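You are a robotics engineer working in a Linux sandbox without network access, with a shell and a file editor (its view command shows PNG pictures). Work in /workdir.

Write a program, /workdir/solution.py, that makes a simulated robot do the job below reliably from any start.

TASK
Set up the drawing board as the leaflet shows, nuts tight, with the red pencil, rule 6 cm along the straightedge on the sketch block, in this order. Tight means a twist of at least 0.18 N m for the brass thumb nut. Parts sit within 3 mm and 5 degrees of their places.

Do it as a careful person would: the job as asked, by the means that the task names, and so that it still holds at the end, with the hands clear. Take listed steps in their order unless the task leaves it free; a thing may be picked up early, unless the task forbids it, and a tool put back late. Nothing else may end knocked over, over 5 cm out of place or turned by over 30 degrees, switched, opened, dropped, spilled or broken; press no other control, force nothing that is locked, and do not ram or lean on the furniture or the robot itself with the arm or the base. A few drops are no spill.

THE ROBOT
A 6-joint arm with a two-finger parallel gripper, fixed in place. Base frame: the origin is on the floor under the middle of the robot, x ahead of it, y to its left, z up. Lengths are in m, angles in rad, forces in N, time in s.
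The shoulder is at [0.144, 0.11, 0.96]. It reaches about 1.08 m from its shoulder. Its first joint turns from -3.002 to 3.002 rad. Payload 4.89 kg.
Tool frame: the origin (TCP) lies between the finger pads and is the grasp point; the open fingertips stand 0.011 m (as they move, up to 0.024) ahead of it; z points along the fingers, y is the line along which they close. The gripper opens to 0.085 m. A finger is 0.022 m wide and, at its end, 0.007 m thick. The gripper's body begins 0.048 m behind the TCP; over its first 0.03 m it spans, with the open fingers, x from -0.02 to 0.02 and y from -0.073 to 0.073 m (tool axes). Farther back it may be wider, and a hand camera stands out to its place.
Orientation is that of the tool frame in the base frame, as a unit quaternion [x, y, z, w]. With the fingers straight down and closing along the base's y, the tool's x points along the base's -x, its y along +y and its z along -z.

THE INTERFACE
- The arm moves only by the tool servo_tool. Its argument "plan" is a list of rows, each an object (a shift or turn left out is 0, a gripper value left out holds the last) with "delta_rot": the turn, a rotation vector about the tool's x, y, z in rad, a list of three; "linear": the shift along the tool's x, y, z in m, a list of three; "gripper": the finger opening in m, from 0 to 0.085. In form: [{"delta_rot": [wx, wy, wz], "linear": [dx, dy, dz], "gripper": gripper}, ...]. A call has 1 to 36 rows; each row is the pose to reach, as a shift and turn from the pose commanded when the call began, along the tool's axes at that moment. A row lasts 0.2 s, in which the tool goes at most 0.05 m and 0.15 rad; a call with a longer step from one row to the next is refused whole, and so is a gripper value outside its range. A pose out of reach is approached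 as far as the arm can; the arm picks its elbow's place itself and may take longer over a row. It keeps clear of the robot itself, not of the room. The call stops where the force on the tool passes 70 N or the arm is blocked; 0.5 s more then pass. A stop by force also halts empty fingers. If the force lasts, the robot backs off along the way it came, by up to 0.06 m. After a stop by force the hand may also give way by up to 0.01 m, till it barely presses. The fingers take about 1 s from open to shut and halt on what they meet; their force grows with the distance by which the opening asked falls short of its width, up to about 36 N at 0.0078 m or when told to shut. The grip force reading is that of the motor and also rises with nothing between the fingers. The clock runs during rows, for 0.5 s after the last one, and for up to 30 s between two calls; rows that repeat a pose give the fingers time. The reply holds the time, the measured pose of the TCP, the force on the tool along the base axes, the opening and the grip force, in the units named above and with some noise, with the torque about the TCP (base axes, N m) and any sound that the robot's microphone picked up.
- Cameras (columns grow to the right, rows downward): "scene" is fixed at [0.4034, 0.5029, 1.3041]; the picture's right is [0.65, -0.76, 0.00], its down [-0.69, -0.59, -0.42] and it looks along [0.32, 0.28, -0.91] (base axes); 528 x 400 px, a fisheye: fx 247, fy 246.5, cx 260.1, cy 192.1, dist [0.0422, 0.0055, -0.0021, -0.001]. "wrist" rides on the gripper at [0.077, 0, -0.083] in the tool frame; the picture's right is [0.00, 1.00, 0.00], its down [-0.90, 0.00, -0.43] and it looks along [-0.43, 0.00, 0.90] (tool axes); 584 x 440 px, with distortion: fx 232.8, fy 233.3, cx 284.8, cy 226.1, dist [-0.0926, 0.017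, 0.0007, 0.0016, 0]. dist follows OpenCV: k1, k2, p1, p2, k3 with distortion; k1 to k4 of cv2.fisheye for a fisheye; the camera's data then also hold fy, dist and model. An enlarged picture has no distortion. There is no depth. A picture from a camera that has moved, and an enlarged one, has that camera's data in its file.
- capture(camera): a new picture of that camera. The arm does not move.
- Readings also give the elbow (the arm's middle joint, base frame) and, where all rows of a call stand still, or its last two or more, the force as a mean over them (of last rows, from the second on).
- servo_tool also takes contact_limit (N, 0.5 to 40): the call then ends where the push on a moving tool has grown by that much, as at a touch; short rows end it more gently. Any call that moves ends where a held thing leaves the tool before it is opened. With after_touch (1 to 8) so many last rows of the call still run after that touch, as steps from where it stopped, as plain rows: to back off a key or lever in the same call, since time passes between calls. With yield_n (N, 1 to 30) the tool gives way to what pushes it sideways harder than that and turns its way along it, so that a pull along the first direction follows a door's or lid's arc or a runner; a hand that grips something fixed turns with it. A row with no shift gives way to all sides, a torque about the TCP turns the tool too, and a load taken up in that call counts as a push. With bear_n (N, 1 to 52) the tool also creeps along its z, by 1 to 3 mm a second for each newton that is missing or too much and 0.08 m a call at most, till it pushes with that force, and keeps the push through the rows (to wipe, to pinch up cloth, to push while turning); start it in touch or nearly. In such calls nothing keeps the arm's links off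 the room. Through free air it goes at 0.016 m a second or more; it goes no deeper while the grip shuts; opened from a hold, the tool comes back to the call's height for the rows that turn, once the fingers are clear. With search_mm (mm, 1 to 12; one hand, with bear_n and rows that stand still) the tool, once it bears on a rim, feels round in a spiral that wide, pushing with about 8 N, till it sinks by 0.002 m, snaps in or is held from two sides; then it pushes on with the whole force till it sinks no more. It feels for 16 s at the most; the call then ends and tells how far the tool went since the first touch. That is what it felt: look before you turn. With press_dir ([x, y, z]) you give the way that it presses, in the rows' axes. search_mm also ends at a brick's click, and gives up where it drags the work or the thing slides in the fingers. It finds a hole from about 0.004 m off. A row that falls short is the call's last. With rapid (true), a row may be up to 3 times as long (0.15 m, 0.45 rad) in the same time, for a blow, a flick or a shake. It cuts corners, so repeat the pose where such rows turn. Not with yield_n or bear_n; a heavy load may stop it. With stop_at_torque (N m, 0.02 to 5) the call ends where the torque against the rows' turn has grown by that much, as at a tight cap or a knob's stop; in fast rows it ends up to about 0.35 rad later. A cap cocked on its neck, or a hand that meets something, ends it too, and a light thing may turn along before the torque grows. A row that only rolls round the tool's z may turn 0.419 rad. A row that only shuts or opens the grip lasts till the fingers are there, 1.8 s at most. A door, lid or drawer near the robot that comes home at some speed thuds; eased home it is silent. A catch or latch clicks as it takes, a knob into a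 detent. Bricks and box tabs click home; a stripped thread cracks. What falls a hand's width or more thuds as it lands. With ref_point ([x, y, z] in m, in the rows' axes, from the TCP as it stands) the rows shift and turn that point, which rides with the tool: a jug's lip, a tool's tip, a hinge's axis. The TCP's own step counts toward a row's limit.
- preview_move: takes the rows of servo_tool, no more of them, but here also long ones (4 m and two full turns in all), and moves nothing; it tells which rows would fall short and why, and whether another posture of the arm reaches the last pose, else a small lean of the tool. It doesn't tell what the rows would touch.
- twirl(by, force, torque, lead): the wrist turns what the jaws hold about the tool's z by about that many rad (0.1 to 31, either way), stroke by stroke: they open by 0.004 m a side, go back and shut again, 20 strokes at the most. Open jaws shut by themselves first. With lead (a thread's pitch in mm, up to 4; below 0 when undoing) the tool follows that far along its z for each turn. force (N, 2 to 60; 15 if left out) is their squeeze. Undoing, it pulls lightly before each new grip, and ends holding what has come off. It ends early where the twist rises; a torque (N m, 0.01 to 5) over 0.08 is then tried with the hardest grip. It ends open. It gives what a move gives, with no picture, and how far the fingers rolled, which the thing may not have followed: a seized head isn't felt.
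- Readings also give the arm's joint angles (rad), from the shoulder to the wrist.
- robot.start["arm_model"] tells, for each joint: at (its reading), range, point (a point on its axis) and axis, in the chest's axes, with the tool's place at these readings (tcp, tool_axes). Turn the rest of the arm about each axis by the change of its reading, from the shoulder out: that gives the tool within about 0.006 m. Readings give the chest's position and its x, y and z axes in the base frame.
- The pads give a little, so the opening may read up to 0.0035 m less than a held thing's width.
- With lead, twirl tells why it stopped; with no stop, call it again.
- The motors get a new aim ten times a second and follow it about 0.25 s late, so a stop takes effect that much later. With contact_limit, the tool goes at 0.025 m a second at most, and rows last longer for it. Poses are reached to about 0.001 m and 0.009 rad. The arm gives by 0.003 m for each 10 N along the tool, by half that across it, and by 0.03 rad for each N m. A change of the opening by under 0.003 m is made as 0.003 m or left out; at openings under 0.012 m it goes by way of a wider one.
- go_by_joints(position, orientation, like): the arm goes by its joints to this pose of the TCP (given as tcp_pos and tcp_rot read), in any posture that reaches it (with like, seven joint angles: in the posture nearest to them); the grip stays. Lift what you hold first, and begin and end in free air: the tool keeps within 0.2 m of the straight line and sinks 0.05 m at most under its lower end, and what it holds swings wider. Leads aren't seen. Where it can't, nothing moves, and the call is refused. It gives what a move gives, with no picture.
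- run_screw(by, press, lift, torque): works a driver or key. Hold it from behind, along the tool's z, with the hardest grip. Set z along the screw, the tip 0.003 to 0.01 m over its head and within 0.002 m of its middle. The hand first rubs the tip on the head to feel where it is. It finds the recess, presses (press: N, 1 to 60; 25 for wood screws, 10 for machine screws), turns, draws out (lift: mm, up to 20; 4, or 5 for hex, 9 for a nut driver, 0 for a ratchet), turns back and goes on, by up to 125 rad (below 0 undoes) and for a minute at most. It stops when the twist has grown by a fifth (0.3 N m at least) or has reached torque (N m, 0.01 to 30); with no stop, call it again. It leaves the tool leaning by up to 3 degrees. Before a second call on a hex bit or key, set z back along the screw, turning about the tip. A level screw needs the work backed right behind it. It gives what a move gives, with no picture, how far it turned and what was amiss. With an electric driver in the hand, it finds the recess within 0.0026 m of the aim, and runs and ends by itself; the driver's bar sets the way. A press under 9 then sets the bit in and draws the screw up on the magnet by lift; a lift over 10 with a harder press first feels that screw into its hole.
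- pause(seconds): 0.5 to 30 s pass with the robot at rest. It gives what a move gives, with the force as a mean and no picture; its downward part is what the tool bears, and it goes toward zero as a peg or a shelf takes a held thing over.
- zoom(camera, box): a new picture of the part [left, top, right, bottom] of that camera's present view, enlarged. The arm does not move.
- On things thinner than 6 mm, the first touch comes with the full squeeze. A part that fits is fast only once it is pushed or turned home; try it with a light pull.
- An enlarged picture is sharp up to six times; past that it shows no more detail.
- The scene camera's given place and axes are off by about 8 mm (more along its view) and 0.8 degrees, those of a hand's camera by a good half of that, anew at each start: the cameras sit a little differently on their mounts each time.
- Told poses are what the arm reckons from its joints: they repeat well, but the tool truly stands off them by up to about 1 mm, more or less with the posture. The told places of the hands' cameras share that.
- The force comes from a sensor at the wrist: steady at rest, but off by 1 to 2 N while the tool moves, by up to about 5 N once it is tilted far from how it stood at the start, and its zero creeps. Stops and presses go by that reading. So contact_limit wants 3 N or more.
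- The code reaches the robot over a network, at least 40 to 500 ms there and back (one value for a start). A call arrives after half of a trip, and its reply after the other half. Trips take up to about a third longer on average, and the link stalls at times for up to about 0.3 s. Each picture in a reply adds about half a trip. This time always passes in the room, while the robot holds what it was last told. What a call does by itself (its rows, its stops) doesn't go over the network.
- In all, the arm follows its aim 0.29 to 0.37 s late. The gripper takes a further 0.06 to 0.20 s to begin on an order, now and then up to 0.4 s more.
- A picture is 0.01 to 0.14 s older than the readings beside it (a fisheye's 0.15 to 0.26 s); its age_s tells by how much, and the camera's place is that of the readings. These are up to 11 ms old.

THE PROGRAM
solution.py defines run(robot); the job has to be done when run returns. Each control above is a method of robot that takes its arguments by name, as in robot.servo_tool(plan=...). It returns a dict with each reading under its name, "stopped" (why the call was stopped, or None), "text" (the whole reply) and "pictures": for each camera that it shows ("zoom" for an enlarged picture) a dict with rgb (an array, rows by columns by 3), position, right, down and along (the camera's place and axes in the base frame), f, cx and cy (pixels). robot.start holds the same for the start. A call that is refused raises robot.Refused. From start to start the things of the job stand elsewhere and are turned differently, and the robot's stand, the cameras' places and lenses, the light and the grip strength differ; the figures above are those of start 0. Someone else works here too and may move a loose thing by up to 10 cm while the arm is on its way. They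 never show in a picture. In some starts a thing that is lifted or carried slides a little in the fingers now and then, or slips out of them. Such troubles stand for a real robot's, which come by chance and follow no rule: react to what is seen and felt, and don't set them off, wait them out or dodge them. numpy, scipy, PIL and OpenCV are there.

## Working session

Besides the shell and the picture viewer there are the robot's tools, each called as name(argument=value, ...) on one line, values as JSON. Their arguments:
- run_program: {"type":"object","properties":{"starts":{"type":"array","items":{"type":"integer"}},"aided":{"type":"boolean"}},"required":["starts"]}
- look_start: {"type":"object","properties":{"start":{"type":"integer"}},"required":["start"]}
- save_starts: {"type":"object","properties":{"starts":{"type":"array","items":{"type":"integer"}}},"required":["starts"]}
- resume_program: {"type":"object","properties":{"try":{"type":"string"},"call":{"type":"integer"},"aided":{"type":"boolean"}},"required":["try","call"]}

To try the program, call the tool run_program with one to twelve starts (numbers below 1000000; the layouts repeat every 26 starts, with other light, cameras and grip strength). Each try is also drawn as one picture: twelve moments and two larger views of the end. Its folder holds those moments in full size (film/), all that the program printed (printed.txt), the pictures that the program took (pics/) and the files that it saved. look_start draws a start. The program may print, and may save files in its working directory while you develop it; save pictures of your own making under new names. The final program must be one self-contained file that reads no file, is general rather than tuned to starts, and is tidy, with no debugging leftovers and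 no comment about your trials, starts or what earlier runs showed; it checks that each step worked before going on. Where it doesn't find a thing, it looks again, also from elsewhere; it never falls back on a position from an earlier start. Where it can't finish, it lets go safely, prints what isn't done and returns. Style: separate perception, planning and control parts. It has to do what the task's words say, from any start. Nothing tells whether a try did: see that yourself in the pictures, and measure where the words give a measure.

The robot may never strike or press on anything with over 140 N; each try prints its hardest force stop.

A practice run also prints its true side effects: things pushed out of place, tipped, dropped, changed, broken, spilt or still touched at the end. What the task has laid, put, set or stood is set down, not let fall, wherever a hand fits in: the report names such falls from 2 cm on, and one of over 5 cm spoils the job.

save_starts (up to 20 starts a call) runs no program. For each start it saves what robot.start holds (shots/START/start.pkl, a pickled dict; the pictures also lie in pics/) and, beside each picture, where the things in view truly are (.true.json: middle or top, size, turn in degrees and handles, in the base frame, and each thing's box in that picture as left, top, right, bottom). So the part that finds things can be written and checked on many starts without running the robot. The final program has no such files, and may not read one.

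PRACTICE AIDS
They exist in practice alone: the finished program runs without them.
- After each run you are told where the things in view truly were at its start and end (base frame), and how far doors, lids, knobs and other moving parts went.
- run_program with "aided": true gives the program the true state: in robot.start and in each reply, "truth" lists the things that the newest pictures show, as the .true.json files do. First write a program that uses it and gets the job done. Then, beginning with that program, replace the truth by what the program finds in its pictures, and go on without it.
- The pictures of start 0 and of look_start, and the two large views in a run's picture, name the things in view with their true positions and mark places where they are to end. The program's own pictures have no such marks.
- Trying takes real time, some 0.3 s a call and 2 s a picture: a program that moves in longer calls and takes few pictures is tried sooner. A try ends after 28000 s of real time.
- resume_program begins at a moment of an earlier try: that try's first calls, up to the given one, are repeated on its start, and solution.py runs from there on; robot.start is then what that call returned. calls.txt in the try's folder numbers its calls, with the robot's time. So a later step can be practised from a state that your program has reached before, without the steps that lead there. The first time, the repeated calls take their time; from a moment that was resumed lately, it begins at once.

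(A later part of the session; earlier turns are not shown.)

```bash
cd /workdir && sed -n 420,600p src/c_see.py; cat src/d_plan.py
```

```text
                            for guess in slipped(held, view.tool)), key=lambda result: result[1])
        seen, share = (other, rival) if rival > share + (0.06 if long else 0.12) else (seen, share)
    return seen if share > 0.35 else held


SURE = 0.52
SIGNS = [((KIT,), (0.08, 0.16), (0.02, 0.07), 0.012),
         ((BLOCK,), (0.08, 0.2), (0.012, 0.05), 0.015),
         ((STRAIGHTEDGE,), (0.07, 0.16), (0.007, 0.035), 0.012),
         ((PENCIL,), (0.03, 0.2), (0.005, 0.025), 0.008),
         ((NUT, PEG), (0.009, 0.065), (0.007, 0.04), 0.005)]


class Scene:
    """Where the things are believed to be."""

    def __init__(self, board):
        self.things = [Thing(BOARD, board)]

    def all(self, *shapes):
        return [thing for thing in self.things if thing.shape in shapes]

    def loose(self, *shapes):
        return [thing for thing in self.all(*shapes) if not thing.fitted]

    def one(self, shape):
        if not self.all(shape):
            raise Blocked(f'the {shape.name} is not to be seen')
        return self.all(shape)[0]

    def without(self, *things):
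        return [thing for thing in self.things if thing not in things]

    @property
    def board(self):
        return self.things[0].at

    @property
    def holder(self):
        """The pose of a pencil that stands in its holder."""
        return self.one(KIT).at @ pose(HOLDER_BOTTOM)

    @property
    def table_height(self):
        return self.board[2, 3] - BOARD_HEIGHT - MAT_HEIGHT

    def off_place(self, thing, at):
        """How far a thing's middle lies from where it would be at a pose on the board."""
        return thing.middle - apply(self.board @ at, thing.shape.middle)

    def move_board(self, to):
        by = to @ inverse(self.board)
        for thing in self.things:
            if thing.fitted or thing.shape is BOARD:
                thing.at = by @ thing.at

    def track_board(self, views, held=()):
        """Follows small shifts of the board. Tells whether the views show it there."""
        board, share = fit(views, self.things[0], [*self.things[1:], *held], 0.004,
                           (0.002, 0.002, 0.0001), (0.0002, 0.0002, 0.01))
        if share > 0.35:
            self.move_board(level_pose(board.at[:3, 3], heading(board.at)))
        return share > 0.35

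    def measure(self, thing, close, wide):
        """Brings a thing's pose up to date from close-ups; drops it if they do not show it."""
        others, small = self.without(thing), thing.shape in (NUT, PEG)

        def refit(guess, reach=0.005):
            return fit(close if small else close + wide, guess, others, reach, 0.8 * reach, 0.2)

        def merit(result):
            lowest = min(result[0].corners, key=lambda corner: corner[2])
            return result[1] - 30 * max(0, self.floor_under(lowest + 0.005 * UP, thing) - lowest[2] - 0.001)

        best, share = refit(thing)
        if small and (share < 0.7 or lean(best.at) > 0.17):
            other, rival = identify(close, [thing.shape], thing.middle, EX, others, 0.9)
            best, share = (other, rival) if rival > share + 0.02 else (best, share)
        if share < 0.62 and not thing.shape.is_round:
            slid = [refit(thing.moved(pose(thing.at[:3, 1] * by)), 0.01) for by in (-0.01, 0, 0.01)]
            best, share = max((best, share), *slid, key=lambda result: result[1])
        if thing.shape is NUT:
            best, share = max((best, share), refit(best.overturned()), key=merit)
        if thing.shape is PENCIL and lean(best.at) > 0.3:
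            best = max(best, best.overturned(), key=lambda pencil: lead_darkness(close, pencil, others))
        if share < 0.42:
            self.things = others
            raise Trouble(f'the {thing.shape.name} is not where it was')
        thing.at = best.at
        self.settle(thing)
        return share

    def settle(self, thing):
        """Corrects a pose by what a thing rests on: the holder's bottom, or a level floor."""
        at = thing.at
        if thing.shape is PENCIL:
            bottom = self.holder[:3, 3]
            if lean(at) < 0.1 and np.linalg.norm(at[:2, 3] - bottom[:2]) < 0.01:
                thing.at = shifted(at, at[:3, 2] * (bottom[2] - at[2, 3]))
        elif lean(at) < {NUT: 0.17, STRAIGHTEDGE: 0.065}.get(thing.shape, 0.04):
            turn = rot(UP * heading(at))
            foot = thing.middle - turn @ thing.shape.middle
            floor = self.floor_under(foot + 0.003 * UP, thing)
            thing.at = pose(np.r_[foot[:2], floor if abs(floor - foot[2]) < 0.002 else foot[2]], turn)

    def floor_under(self, point, thing=None):
        """The height of what lies under a point."""
        column = np.array([(point[0], point[1], z) for z in np.arange(self.table_height, point[2], 0.00025)])
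        top = self.table_height
        for other in self.without(thing) if len(column) else ():
            for piece in other.shape.solids:
                inside = piece.distance(apply(inverse(other.at), column)) <= 0
                top = max([top, *column[inside, 2]])
        return top

    def update(self, views, kinds):
        """Brings the things of these kinds up to date. Gives the spots that want a closer look."""
        doubts = []
        for shapes, length, width, slack in (sign for sign in SIGNS if set(sign[0]) & set(kinds)):
            before = self.loose(*shapes)
            self.things = self.without(*before)
            unseen = [old for old in before if not self.confirm(views, old)]
            heights = self.table_height - 0.003, self.table_height + 0.12
            for spot, way in sightings(views, shapes[0].pieces[0].colour, heights, length, width, slack):
                missing = [shape for shape in shapes if len(self.all(shape)) < shape.count]
                if missing and all(np.linalg.norm(spot - known.middle) > 0.016 for known in self.all(*shapes)):
                    thing, share = identify(showing(views, spot), missing, spot, way, self.things, 0.62)
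                    if not self.admit(thing, share) and share > 0.2:
                        doubts.append((share, spot, shapes))
            for old in unseen:
                if len(showing(views, old.middle, self.things)) < 2 and len(self.all(old.shape)) < old.shape.count:
                    self.things.append(old)
        return [(spot, shapes) for _, spot, shapes in sorted(doubts, key=lambda d: -d[0])]

    def lacks(self, shapes):
        return any(len(self.all(shape)) < shape.count for shape in shapes)

    def confirm(self, views, old):
        """Keeps a thing if the views show it where it was."""
        near = showing(views, old.middle)
        thing, share = fit(near, old, self.things, 0.004, 0.003, 0.01 if old.shape is KIT else 0.1)
        if len(near) < 2 or share < 0.4:
            return False
        if np.linalg.norm(thing.corners - old.corners, axis=1).max() > 0.004:
            old.at = thing.at
        self.things.append(old)
        return True

    def admit(self, thing, share):
        """Adds a thing that is well seen, lies above the table and is not one already known."""
        if share < SURE or not -0.006 < thing.corners[:, 2].min() - self.table_height < 0.07:
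            return False
        if thing.shape in (NUT, PEG) and any(other.distance(thing.skin) < -0.002 for other in self.all(NUT, PEG)):
            return False
        self.things.append(thing)
        return True


def line_length(view, edge):
    """The length of the longest unbroken stroke on the paper beside an edge, which runs along y."""
    along, across = np.arange(-0.055, 0.055, 0.00025), np.arange(-0.0045, -0.0004, 0.0002)
    spots = apply(edge, box(across, along, [0])).reshape(len(across), len(along), 3)
    light = np.log(read_at(view.smooth, view.project(spots))[..., 1] + 3)
    light -= np.median(light[:4], axis=0)
    darker = (np.median(light[:, np.abs(along) > 0.042], axis=1, keepdims=True) - light).max(0)
    marked = darker > max(0.08, 0.4 * np.percentile(darker, 70))
    marked = cv2.morphologyEx(marked[None].astype(np.uint8), cv2.MORPH_CLOSE, np.ones((1, 3), np.uint8))[0]
    return 0.00025 * max(len(list(run)) * bool(on) for on, run in itertools.groupby(marked))


# ======================================================================================
# Planning
# ======================================================================================

class Reach:
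    """Which poses the arm can take, from the lengths of its links."""

    def __init__(self, start):
        model = start['arm_model']
        base, shoulder, _, elbow, wrist, bend, flange = np.array(model['point']) + start['chest position']
        sideways = np.array(model['axis'][1])
        links = [np.linalg.norm(np.cross(b - a, sideways)) for a, b in ((shoulder, elbow), (elbow, wrist))]
        self.base, self.length = base, sum(links) - 0.012
        self.offset, self.step = (bend - base) @ sideways, (flange - bend) @ np.array(model['axis'][5])
        self.most_roll = model['range'][6][1] - 0.045
        self.hand = (np.array(model['tcp']) + start['chest position'] - bend) @ np.array(model['axis'][6])

    def bearing(self, tool):
        """The first joint's angle at a pose."""
        x, y, _ = tool[:3, 3] - self.hand * tool[:3, 2] - self.base
        return np.arctan2(y, x) - np.arcsin(self.offset / max(np.hypot(x, y), 2 * self.offset))

    def yaw(self, tool):
        """The hand's yaw, counted on from the middle of the wrist's range."""
        return self.bearing(tool) + wrap(tool_yaw(tool) - self.bearing(tool))

    def allows(self, tool):
        """Whether the wrist is within the arm's length at a pose, and the last joint within its range."""
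        bearing = self.bearing(tool)
        sideways, yaw = rot(UP * bearing) @ EY, self.yaw(tool) - bearing
        bend = unit(np.cross(tool[:3, 2], sideways))
        wrist = tool[:3, 3] - self.hand * tool[:3, 2] - self.base - self.offset * sideways - abs(self.step) * bend
        roll = yaw + wrap(np.arctan2(-bend @ tool[:3, 1], -bend @ tool[:3, 0]) - yaw)
        return 0.2 < np.linalg.norm(wrist) < self.length and max(abs(yaw), abs(roll)) < self.most_roll

    def drawn_in(self, tool):
        """The pose, shifted towards the robot till it is in reach."""
        inward = unit((self.base - tool[:3, 3]) * (1, 1, 0))
        return next((T for T in (shifted(tool, inward * d) for d in np.arange(0, 0.3, 0.01)) if self.allows(T)), tool)

    def between(self, start, end, stride, swivel):
        """Poses on the straight way to another, starting and ending softly, the wrist within its range."""
        a, b = (np.r_[T[:3, 3], self.yaw(T), tool_tilt(T)] for T in (start, end))
        change = b - a
        count = max(np.linalg.norm(change[:3]) / stride, (abs(change[3]) + np.linalg.norm(change[4:])) / swivel)
        t = np.linspace(0, 1, int(1.5 * count) + 2)[1:, None]
        return [pose(x[:3], tool_turn(x[3], x[4:])) for x in a + change * t * t * (3 - 2 * t)]


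def backed(tool, by):
    return shifted(tool, -by * tool[:3, 2])


def slope(tool):
    """The angle between the fingers and straight down."""
    return np.arctan2(np.hypot(*tool[:2, 2]), -tool[2, 2])


def clearance(things, points, within=0.02):
    for thing in things:
        within = thing.distance(points, within)
    return within


def elbow_room(things, points):
    """How far each point is from whatever stands higher than the points do."""
    room = np.full(len(points), 0.3)
    for thing in things:
        for piece in thing.shape.solids:
            if apply(thing.at, piece.corners)[:, 2].max() > points[:, 2].min():
                room = np.minimum(room, piece.distance(apply(inverse(thing.at), points)))
    return room


def squared_up(thing):
    """A round thing's pose, turned about its own axis so that its y is level."""
    if not thing.shape.is_round:
        return thing.at
    axis = thing.at[:3, 2]
    level = unit(np.cross(UP, axis)) if np.hypot(*axis[:2]) > 0.06 else unit(np.cross(axis, EX))
    return pose(thing.at[:3, 3], np.c_[np.cross(level, axis), level, axis])


def spun(at):
    """A pose in each of 24 turns about its own z."""
    return [at @ level_pose((0, 0, 0), yaw) for yaw in np.arange(24) * np.pi / 12]


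def side_grasps(shape, pitches, asides):
    """Poses of the tool that grip a thing across its width, each with what speaks against it."""
    tip, found = fingertip(shape.width), []
    for pitch, aside, (rank, (point, bite)) in itertools.product(np.radians(pitches), asides, enumerate(shape.holds)):
        turn = rot(UP * (0 if shape.is_round else np.pi / 2)) @ FINGERS_DOWN @ rot(EY * pitch)
        tool = pose(point + turn @ (aside, 0, bite - tip), turn)
        x, _, z = apply(inverse(tool), shape.face).T
        under_pads = np.sum((np.abs(x) < 0.0105) & (z > -0.013) & (z < tip - 0.0005))
        found.append((tool, under_pads, 0.8 * abs(pitch) + 0.04 * rank + 8 * abs(point[1]) + 40 * abs(aside)))
    most = max(under_pads for tool, under_pads, _ in found if slope(tool) < 0.01)
    least = 4 if shape.is_round else 0.3 * most
    return [(tool, cost + max(0, 1 - under_pads / most)) for tool, under_pads, cost in found if under_pads >= least]


def end_grasps(shape, asides):
    """The same for a grip from end to end, which gets a small round thing away from a wall that it lies along."""
    bites = (0.0052, 0.003, -0.001, -0.004) if shape is NUT else (0.0052, 0.003)
    return [(pose(UP * shape.height / 2, rot(EX * side * np.pi / 2)) @ pose((aside, 0, bite - fingertip(shape.height))),
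             2.5 + 40 * abs(aside) - 100 * bite) for side in SIDES for aside in asides for bite in bites]


@functools.cache
def grasps(shape):
    """All poses of the tool in a thing's frame, and what speaks against each."""
    asides = (0, 0.004, -0.004, 0.008, -0.008) if shape.is_round else (0,)
    found = side_grasps(shape, np.arange(-180, 180, 7.5), asides)
    if shape in (NUT, PEG):
        found += end_grasps(shape, asides)
    spins = spun(np.eye(4))[::1 if shape.is_round else 12]
    tools, costs = zip(*((spin @ tool, cost) for tool, cost in found for spin in spins))
    return np.array(tools), np.array(costs)


Transfer = collections.namedtuple('Transfer', 'grasp opening goal cost')
HOVER, STEEPEST = 0.05, 1.0
KIT_FROM_BOARD = pose((0.035, -0.22, -BOARD_HEIGHT))
TURNING_SPOTS = [(0, 0, 0), (-0.1, -0.16, 0), (-0.08, 0.16, 0)]
LYING = [rot(UP * yaw) @ rot(EY * np.pi / 2) for yaw in np.arange(8) * np.pi / 4]


class Planner:
    """Chooses grasps, ways and places to look from, keeping clear of what the scene holds."""

    def __init__(self, reach, scene):
        self.reach, self.scene = reach, scene

    def obstacles(self, *but):
        kit = self.scene.all(KIT)
        table = kit[0].at if kit else self.scene.board @ KIT_FROM_BOARD
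        return self.scene.without(*but) + [Thing(TABLE, table)]

    @property
    def travel_height(self):
        """The TCP's height at which the fingertips pass over a pencil that stands in its holder."""
        return self.scene.table_height + 0.2

    def crowding(self, tool, opening, thing, others):
        """What speaks against bringing the open hand to a thing at this pose; infinite if it does not fit."""
        if slope(tool) > STEEPEST or not all(self.reach.allows(backed(tool, d)) for d in (0, HOVER)):
            return np.inf
        hand, everything = hand_skin(opening), others + [thing]
        shut = apply(tool, hand_skin(thing.width(tool) + 0.006))
        if min(clearance(everything, apply(tool, hand), 0.002), clearance(everything, shut, 0.002)) < 0.0014:
            return np.inf
        room = min(clearance(everything, apply(shifted(backed(tool, d), 0.005 * UP), hand), 0.006)
                   for d in (0, 0.015, 0.03, HOVER, 0.09))
        return np.inf if room < 0.0014 else 0.5 * slope(tool) + 3 * (1 - room / 0.006) ** 2

    def turn_cost(self, tool):
        return 0.06 * (self.reach.yaw(tool) - self.reach.bearing(tool)) ** 2

    def ruling_cost(self, tool, edge):
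        """The edge and the drag push the tip aslant; fingers that close that way do not let the pencil swing."""
        push = unit(edge[:3, 0] + edge[:3, 1])
        return self.turn_cost(tool) + abs(tool[:3, 0] @ push) if self.reach.allows(tool) else np.inf

    def best_goal(self, shape, grasp, goals, others):
        """Of the poses that a thing may be put at, the one that suits this grasp best, and its cost."""
        best = np.inf, None
        for goal in sorted(goals, key=lambda g: self.turn_cost(g @ grasp)):
            cost = self.turn_cost(goal @ grasp)
            if cost + 0.5 * slope(goal @ grasp) + 0.05 < best[0]:
                tool, thing = goal @ grasp, Thing(shape, goal)
                cost += self.crowding(tool, thing.width(tool) + 0.012, thing, others)
                best = (cost, goal) if cost < best[0] else best
        return best

    def transfer(self, thing, choices, shunned=(), slack=0.05, others=None):
        """The best way to take a thing to a pose of the first choice that can be had, or None."""
        at, shape, others = squared_up(thing), thing.shape, others or self.obstacles(thing)
        tools, costs = grasps(shape)

        @functools.cache
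        def taking(k):
            tool = at @ tools[k]
            cost, opening = min((self.crowding(tool, opening, thing, others), opening)
                                for opening in thing.width(tool) + np.array([0.014, 0.008]))
            return cost + self.turn_cost(tool) + sum(np.linalg.norm(tool - old) < 0.5 for old in shunned), opening

        for goals in choices:
            slopes = np.arccos(np.clip(-np.array([at, *goals])[:, 2, :3] @ tools[:, :3, 2].T, -1, 1))
            first, last = slopes[0], slopes[1:].min(0)
            bounds = np.where(np.maximum(first, last) < STEEPEST, costs + 0.5 * (first + last), np.inf)
            best, least = None, np.inf
            for k in np.argsort(bounds, kind='stable'):
                if bounds[k] >= least - slack:
                    break
                cost, opening = taking(k)
                if costs[k] + cost + 0.5 * last[k] < least:
                    putting, goal = self.best_goal(shape, tools[k], goals, others)
                    if costs[k] + cost + putting < least:
                        least = costs[k] + cost + putting
                        best = Transfer(tools[k], opening, goal, least)
            if best:
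                return best
        return None

    def resting_spots(self, thing, others):
        """Three spots of the mat, well apart, that are near a thing and leave room round it."""
        grid = box(*(np.arange(MAT.low[k], MAT.high[k], 0.01) for k in (0, 1)), [0])
        spots = apply(self.scene.one(KIT).at, grid)
        room = np.c_[(grid - MAT.low)[:, :2], (MAT.high - grid)[:, :2], elbow_room(others, spots + 0.004 * UP)].min(1)
        costs = np.linalg.norm(spots - thing.middle, axis=1) + 6 * np.maximum(0, thing.shape.size / 2 + 0.04 - room)
        for _ in range(3):
            spot = spots[costs.argmin()]
            costs[np.linalg.norm(spots - spot, axis=1) < 0.1] = np.inf
            yield spot

    def rests(self, thing):
        """Where a thing may be set down for the time being, the handiest first; each a choice of like poses."""
        shape, others = thing.shape, self.obstacles(thing)
        if shape is PENCIL:
            yield spun(self.scene.holder)
        turns = {NUT: [np.eye(3), *LYING, rot(EX * np.pi)], PEG: [np.eye(3), *LYING], PENCIL: LYING}
        for spot, turn in itertools.product(self.resting_spots(thing, others),
                                            turns.get(shape, [rot(UP * heading(thing.at))])):
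            corners = shape.corners @ turn.T
            spare = 0.004 if abs(turn[2, 2]) < 0.5 else 0
            at = pose(spot - np.r_[(corners.min(0) + corners.max(0))[:2] / 2, corners[:, 2].min() - spare], turn)
            if clearance(others, Thing(shape, shifted(at, 0.015 * UP)).skin) > 0.012:
                yield spun(at) if shape.is_round else [at]

    def stages(self, thing, goals):
        """Where to take a thing next: to its goal, else to a rest, first those from which it best gets there."""
        def prospect(k):
            onward = self.transfer(Thing(thing.shape, rests[k][0]), [goals], slack=0.5, others=self.obstacles(thing))
            return (onward.cost if onward else 20) + 0.15 * k

        yield goals
        if self.transfer(thing, [[squared_up(thing)]], slack=99):
            rests = list(self.rests(thing))
            yield from (rests[k] for k in sorted(range(len(rests)), key=prospect))

    def raking(self, thing):
        """How shut fingers, pressed on a thing's top, roll it out of a tight place: their pose and stroke, or None."""
        others, hand, core = self.obstacles(thing), hand_skin(0), apply(thing.at, thing.shape.face) + 0.002 * UP
        before, top = elbow_room(others, core), thing.corners[:, 2].max()
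        spots = core[np.linspace(0.1 * len(core), 0.9 * len(core), 5).astype(int)]
        yaws, options = heading(squared_up(thing)) + np.arange(8) * np.pi / 4, []
        for yaw, lap in itertools.product(yaws, np.arange(3, 19) / 1000):
            way = rot(UP * yaw) @ EX
            after = elbow_room(others, core + way * lap)
            gain = np.mean(np.minimum(after, 0.035) - np.minimum(before, 0.035))
            if gain > 0.0005 and after.min() > min(before.min(), thing.width() / 2) - 0.001:
                options += [(gain - 0.01 * np.linalg.norm(spot - thing.middle), 2 * lap * way,
                             pose(np.r_[spot[:2], top + fingertip(0)] + way * (0.011 - lap), tool_turn(yaw + turn)))
                            for spot in spots for turn in (0, np.pi)]
        for _, stroke, tool in sorted(options, key=lambda option: -option[0]):
            stops = tool, shifted(tool, stroke / 2), shifted(tool, stroke), backed(tool, HOVER)
            if all(self.reach.allows(T) and clearance(others, apply(T, hand), 0.002) > 0.0013 for T in stops):
                return tool, stroke
        return None

    def lift(self, tool, load):
        """Where to take a thing first: just clear of all, straight up or back along the fingers if that is freer."""
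        others, points = self.obstacles(), np.vstack([hand_skin(load.width()), load.skin])

        def room(way):
            return min(clearance(others, apply(shifted(tool, way * d), points), 0.004) for d in (0.012, 0.025))

        way = UP if slope(tool) < 0.05 or room(UP) >= room(-tool[:3, 2]) - 0.0005 else -tool[:3, 2]
        ups = [shifted(tool, way * height / way[2]) for height in np.arange(0.014, 0.08, 0.004)]
        return self.reach.drawn_in(next((T for T in ups if clearance(others, apply(T, load.skin)) > 0.01), ups[-1]))

    def route(self, start, end, opening, load):
        """The stops of a free way between two poses; without a load it passes over everything.

        A load that is to be stood up or laid down is turned before it is carried off.
        """
        others = self.obstacles()
        points = np.vstack([hand_skin(round(opening, 3))[::2]] + ([load.skin] if load else []))
        wanted = min([0.012] + [clearance(others, apply(T, points)) - 0.001 for T in (start, end)])
        far = np.linalg.norm(end[:2, 3] - start[:2, 3]) > 0.02 or np.linalg.norm(end[:3, :3] - start[:3, :3]) > 0.2
        lowest = max(start[2, 3], end[2, 3], self.travel_height if far and not load else 0)
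        tipping = load and abs(lean(start @ load.at) - lean(end @ load.at)) > 0.5
        spots = [start[:3, 3] if tipping else None, *apply(self.scene.board, TURNING_SPOTS)]
        options = itertools.product(np.arange(0, 0.2, 0.015), range(len(spots)), (False, True))
        best, most = None, -np.inf
        for rise, k, slanting in sorted(options, key=lambda o: o[0] + 0.04 * bool(o[1]) + 0.01 * o[2]):
            height = lowest + rise
            ups = [backed(T, (height - T[2, 3]) / np.cos(slope(T))) if slanting else shifted(T, UP * (height - T[2, 3]))
                   for T in (start, end)]
            turning = [] if spots[k] is None else [pose(np.r_[spots[k][:2], height], T[:3, :3]) for T in (start, end)]
            stops = [self.reach.drawn_in(T) for T in (ups[0], *turning, ups[1])] + [end]
            room = 0.012
            for T in (T for a, b in zip([start] + stops, stops) for T in self.reach.between(a, b, 0.016, 0.13)):
                room = clearance(others, apply(T, points), room)
                if room <= most:
                    break
            if room >= wanted:
                return stops
            if room > most:
                best, most = stops, room
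        if most < 0.001:
            raise Trouble('there is no free way')
        return best

    def lowered(self, way, opening, load):
        """The same way, let down as far as it stays free, so that the load could not fall far."""
        others, points = self.obstacles(), np.vstack([hand_skin(round(opening, 3))[::2], load.skin])
        margin = 0.01 + 0.04 * load.shape.size

        def least_height(tool):
            while (spare := clearance(others, apply(tool, points), margin + 0.03) - margin) > 0.002:
                tool = shifted(tool, -UP * spare)
            return tool[2, 3]

        heights = np.array([way[0][2, 3], *map(least_height, way[1:-1]), way[-1][2, 3]])
        apart = np.abs(np.subtract.outer(*[np.arange(len(way))] * 2))
        heights = (heights - 0.007 * np.maximum(apart - 1, 0)).max(1)
        return [shifted(T, UP * min(0, height - T[2, 3])) for T, height in zip(way, heights)]

    def overhead(self, mount, spot):
        """The pose of the tool with the camera high above a spot of the board's plane."""
        turn = tool_turn(heading(self.scene.board))
        return self.reach.drawn_in(pose(apply(self.scene.board, (*spot, 0.29)) - turn @ mount[:3, 3], turn))

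    def stand(self, mount, eye, points):
        """The pose of the tool with the camera at a place and these points in its free field."""
        yaw = np.arctan2(*(points.mean(0) - self.reach.base)[1::-1])
        toward = (points - eye) @ rot(UP * yaw)
        ahead = np.arctan2(toward[:, 0], -toward[:, 2])
        for most in (0.55, 0.35, 0.15, -0.05):
            turn = tool_turn(yaw, -rot(UP * yaw) @ EY * min(max(0, ahead.max() - most), ahead.min() + 0.27))
            tool = pose(eye - turn @ mount[:3, 3], turn)
            tool = shifted(tool, UP * max(0, self.travel_height - tool[2, 3]))
            if self.reach.allows(tool):
                break
        return tool

    def stands(self, mount, points, thing=None):
        """Three poses from which these points are seen well, far apart."""
        others, hand, found = self.obstacles(thing), hand_skin(0.085)[::3], []
        target = points.mean(0) if thing is None else thing.middle
        around = target + 0.012 * np.vstack([np.eye(3)[:2], -np.eye(3)[:2], UP]) + 0.004 * UP
        for radius, angle in [(0, 0), *itertools.product((0.08, 0.15, 0.24, 0.32), np.arange(12) * np.pi / 6)]:
            eye = np.r_[target[:2] + radius * np.array([np.cos(angle), np.sin(angle)]), self.travel_height + 0.085]
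            tool = self.stand(mount, eye, points)
            if self.reach.allows(tool) and clearance(others, apply(tool, hand)) > 0.015:
                found.append((tool, unit(eye - target), hidden(around, eye, others).mean() + 0.3 * slope(tool)
                              + 5 * max(0, radius - 0.15)))
        if len(found) < 3:
            raise Trouble('there is no place to look from')
        best = max(itertools.combinations(found, 3),
                   key=lambda c: np.linalg.norm(np.cross(c[1][1] - c[0][1], c[2][1] - c[0][1])) ** 0.5
                   - 0.5 * sum(option[2] for option in c))
        return [option[0] for option in best]
```

```bash
cd /workdir && cat src/e_control.py; cat t35.py t46.py; cat t20.py
```

```text
# ======================================================================================
# Control
# ======================================================================================

class Arm:
    """Moves, touches, grips and pictures. load is the thing held, in the tool frame."""

    def __init__(self, robot):
        self.robot, self.reach, self.eye, self.load = robot, Reach(robot.start), Eye(), None
        self.read(robot.start)
        self.aim = self.pose
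        self.last_view = View(robot.start['pictures']['wrist'], self.eye, self.pose, self.opening)
        self.mount = inverse(self.pose) @ self.last_view.told

    def call(self, name, **arguments):
        try:
            return getattr(self.robot, name)(**arguments)
        except self.robot.Refused as refusal:
            raise Trouble(f'a call was refused ({refusal})') from None

    def read(self, reply):
        self.pose = pose(reply['tcp_pos'], Rotation.from_quat(reply['tcp_rot']).as_matrix())
        self.opening, self.stopped = reply['grip_width'], reply['stopped'] or ''
        self.force = np.array(reply.get('mean force', reply['wrist_force']))
        return reply

    @property
    def held(self):
        return self.load.moved(self.pose)

    def send(self, rows, end, **options):
        """Runs rows that lead to a pose, and keeps track of what the arm aims at."""
        self.read(self.call('servo_tool', plan=rows, **options))
        lag = np.clip(end[:3, 3] - self.pose[:3, 3], -0.0006, 0.0006)
        twist = np.clip(rotvec(end[:3, :3] @ self.pose[:3, :3].T), -0.005, 0.005)
        self.aim = self.pose if self.stopped else pose(self.pose[:3, 3] + lag, rot(twist) @ self.pose[:3, :3])
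        if self.load and ('left the tool' in self.stopped or self.opening < self.load.width() - 0.005):
            name, self.load = self.load.shape.name, None
            raise Trouble(f'the {name} left the fingers')

    def follow(self, poses, **options):
        """Runs through poses, a row each, till the last one or a stop."""
        while poses:
            rows = []
            for step in (inverse(self.aim) @ T for T in poses[:36]):
                if rows and np.linalg.norm(rotvec(step[:3, :3])) > 2.5:
                    break
                rows.append(dict(linear=step[:3, 3].tolist(), delta_rot=rotvec(step[:3, :3]).tolist()))
            self.send(rows, poses[len(rows) - 1], **options)
            if self.stopped or np.linalg.norm(poses[len(rows) - 1][:3, 3] - self.pose[:3, 3]) > 0.004:
                return
            poses = poses[len(rows):]

    def way(self, *stops):
        """The rows of a move through these poses, slower with a load."""
        pace = (0.013, 0.08) if self.load else (0.042, 0.12)
        return [T for a, b in zip((self.aim, *stops), stops) for T in self.reach.between(a, b, *pace)]

    def run(self, way):
        """A move through free air."""
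        self.follow(way + way[-1:])
        if self.stopped or np.linalg.norm(way[-1][:3, 3] - self.pose[:3, 3]) > 0.006:
            raise Trouble(f'a move fell short ({self.stopped or "out of reach"})')

    def go(self, *stops):
        self.run(self.way(*stops))

    def settle(self, tool, point=(0, 0, 0)):
        """Brings a point that rides with the tool to its place as nearly as the arm can."""
        place, target = apply(tool, point), tool
        for _ in range(3):
            self.go(target)
            if np.abs(apply(self.pose, point) - place).max() < 0.0006 and (
                    np.linalg.norm(rotvec(tool[:3, :3] @ self.pose[:3, :3].T)) < 0.01):
                break
            target = pose(place - self.pose[:3, :3] @ point, tool[:3, :3])

    def touch(self, shift, force, stride=0.001):
        """A slow straight move. Tells whether it met something."""
        count = int(np.linalg.norm(shift) / stride) + 1
        self.follow([shifted(self.aim, shift * k / count) for k in range(1, count + 1)], contact_limit=force)
        return bool(self.stopped)

    def bear(self, poses, force, **options):
        """Runs through poses with a steady push downward."""
        self.follow(poses, bear_n=force, press_dir=(-UP @ self.pose[:3, :3]).tolist(), **options)

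    def feel_for_hole(self):
        """Bears on a rim and feels round till the load sinks in; gently with a pencil, for its lead's sake."""
        self.bear([self.aim] * 10, 3 if self.load.shape is PENCIL else 6, search_mm=3)

    def grip(self, opening):
        self.send([dict(gripper=float(opening))], self.aim)

    def feel(self):
        """The force on the tool at rest."""
        self.read(self.call('pause', seconds=0.6))
        return self.force

    def roll(self, angle, **options):
        """Turns the hand about its own axis. Tells whether it went all the way."""
        parts = np.linspace(0, angle, int(abs(angle) / 0.4) + 2)[1:]
        self.send([dict(delta_rot=[0, 0, part]) for part in parts.tolist()],
                  self.aim @ level_pose((0, 0, 0), angle), **options)
        return not self.stopped

    def twirl(self, angle, torque, squeeze):
        """Screws on what lies between the fingers. Tells whether the torque was reached."""
        self.read(self.call('twirl', by=angle, torque=torque, force=squeeze, lead=1.0))
        self.aim = self.pose
        return 'torque asked' in self.stopped

    def rule(self, inward, along):
        """Feels for the paper and then for the edge beside the pencil's tip, and draws along that edge."""
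        if not self.touch(-UP * 0.016, 3):
            raise Trouble('the pencil does not meet the paper')
        self.go(shifted(self.aim, UP * 0.0013))
        free = self.feel()
        for _ in range(14):
            self.follow([shifted(self.aim, inward * 0.0007)] * 2)
            if (free - self.feel()) @ inward > 1.5:
                break
        else:
            raise Trouble('the pencil does not meet the straightedge')
        push = float(np.clip(4 + free[2], 2.5, 6.5))
        self.bear([self.aim] * 8, push)
        stroke = [along * min(1, k / 32) + inward * 0.0007 * min(1, k / 3) for k in range(1, 35)]
        self.bear([shifted(self.aim, shift) for shift in stroke], push)
        self.go(shifted(self.aim, UP * 0.003 - inward * 0.001), shifted(self.aim, UP * 0.02 - inward * 0.004))

    def look(self):
        picture = self.call('capture', camera='wrist')['pictures']['wrist']
        self.last_view = View(picture, self.eye, self.pose, self.opening)
        return self.last_view

    def zoom(self, points):
        """A picture that just holds these points."""
        lens = self.last_view
        pixels = lens.project(apply(lens.told @ inverse(self.pose @ self.mount), points))
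        share = max(1 / 6, *((np.ptp(pixels, axis=0) + 24) / lens.size))
        if share > 0.7:
            return self.look()
        corner = np.clip((pixels.min(0) + pixels.max(0) - share * lens.size) / 2, 0, (1 - share) * lens.size)
        reply = self.call('zoom', camera='wrist', box=[int(v) for v in (*corner, *(corner + share * lens.size))])
        return View(reply['pictures']['zoom'], self.eye, self.pose, self.opening)
from vw import *
t=sys.argv[1]; L=log(t); B=L['views'][9]['things'][0][1]
vs=[view(L,i) for i in range(2,9)]
balance(L['eye'],vs,B); print(L['eye'].gains)
sc=Scene(B); vs=[view(L,i) for i in range(9,17)]
d=sc.update(vs,{KIT, BLOCK, STRAIGHTEDGE, PENCIL, NUT, PEG})
for th in sc.things: print(th.shape.name,(inverse(B)@th.at)[:3,3]*1000,round(np.degrees(lean(th.at))),round(support(showing(vs,th.middle),th,sc.without(th)),2))
print([(apply(inverse(B),s),k[0].name) for s,k in d])
ims=[]
for i in map(int,sys.argv[2:]):
    v=view(L,i); ims.append(v.rgb)
    m=np.zeros_like(v.rgb)
    for c,col in (('warm',(70,50,30)),('beech',(200,120,0)),('brass',(255,255,0)),('red',(255,0,0)),('blue',(0,0,255))): m[v.shade(c)>0]=col
    ims.append(m)
if ims: grid(ims[::2]+ims[1::2],len(ims)//2)
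from vw import *
import glob
for d in sorted(glob.glob('runs/02[238]*')+glob.glob('runs/031*')):
    L=log(d[5:]); B=L['views'][9]['things'][0][1]; K=B@KIT_FROM_BOARD
    vs=[view(L,i) for i in range(9,17)]; vs=showing(vs,apply(K,(0.03,0,0.02)),most=3)
    def st(P):
        o=[]
        for v in vs:
            r,g,b=v.channels(); px=v.project(apply(K,P)); ok=v.shows(px)
            if ok.any(): o.append(np.c_[read_at((r-b).astype(np.float32),px[ok][None])[0],read_at((r-g).astype(np.float32),px[ok][None])[0],read_at(g.astype(np.float32),px[ok][None])[0]])
        return np.vstack(o)
    lin=np.linspace
    top=st(box(lin(-0.01,0.01,4),[-0.048,-0.042,-0.015,-0.005,0.005,0.015,0.042,0.048],[0.028]))
    gap=st(box(lin(0.035,0.06,5),lin(-0.02,0.02,6),[0])); mat=st(box(lin(-0.08,-0.04,5),lin(-0.04,0.05,6),[0]))
    q=lambda a,k:np.percentile(a[:,k],[25,75]).round(2)
    print(d[5:],'r-b top',q(top,0),'gap',q(gap,0),'mat',q(mat,0),'| r-g',q(top,1),q(gap,1),q(mat,1),'| g',(np.median(gap[:,2])-np.median(top[:,2])).round(2),(np.median(mat[:,2])-np.median(top[:,2])).round(2))
from vw import *
def setup(tr,call):
    L=log(tr); d=[d for c,n,d in L['states'] if c==call][-1]
    reach=Reach({'arm_model':L['arm_model'],'chest position':L['chest']}); sc=Scene(d['things'][0][1]); sc.things=[Thing(SH[n],a) for n,a,_ in d['things']]
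    for t,(_,_,f) in zip(sc.things,d['things']): t.fitted=f
    return sc,Planner(reach,sc)
def solve(sc,pl,th,goals,n=6):
    out=[]
    for _ in range(n):
        t0=time.time(); p=pl.transfer(th,pl.stages(th,goals))
        if not p:
            r=pl.raking(th); out.append(f'NONE {time.time()-t0:.0f}s' if not r else f'rake {(r[1][:2]*1000).round()} {time.time()-t0:.0f}s')
            if not r: break
            th.at=shifted(th.at,r[1]/2); continue
        fin=any(p.goal is g for g in goals); tip=fingertip(th.shape.width)
        x,_,z=apply(inverse(p.grasp),th.shape.face).T; under=np.sum((np.abs(x)<0.0105)&(z>-0.013)&(z<tip-0.0005))
        out.append(f"{np.degrees(slope(squared_up(th)@p.grasp)):.0f}>{np.degrees(slope(p.goal@p.grasp)):.0f} u{under} {'GOAL' if fin else 'rest l%.0f'%np.degrees(lean(p.goal))} {time.time()-t0:.0f}s")
        if fin: break
        th.at=p.goal
    return ' | '.join(out)
if __name__=='__main__':
    sc,pl=setup('015_start1',695)
    for t in sc.things: print(t.shape.name,t.fitted,(inverse(sc.board)@t.at)[:3,3],np.degrees(lean(t.at)))
    peg=sc.loose(PEG)[0]
    print(solve(sc,pl,peg,spun(sc.board@PEG_PLACES[1].at)))
```

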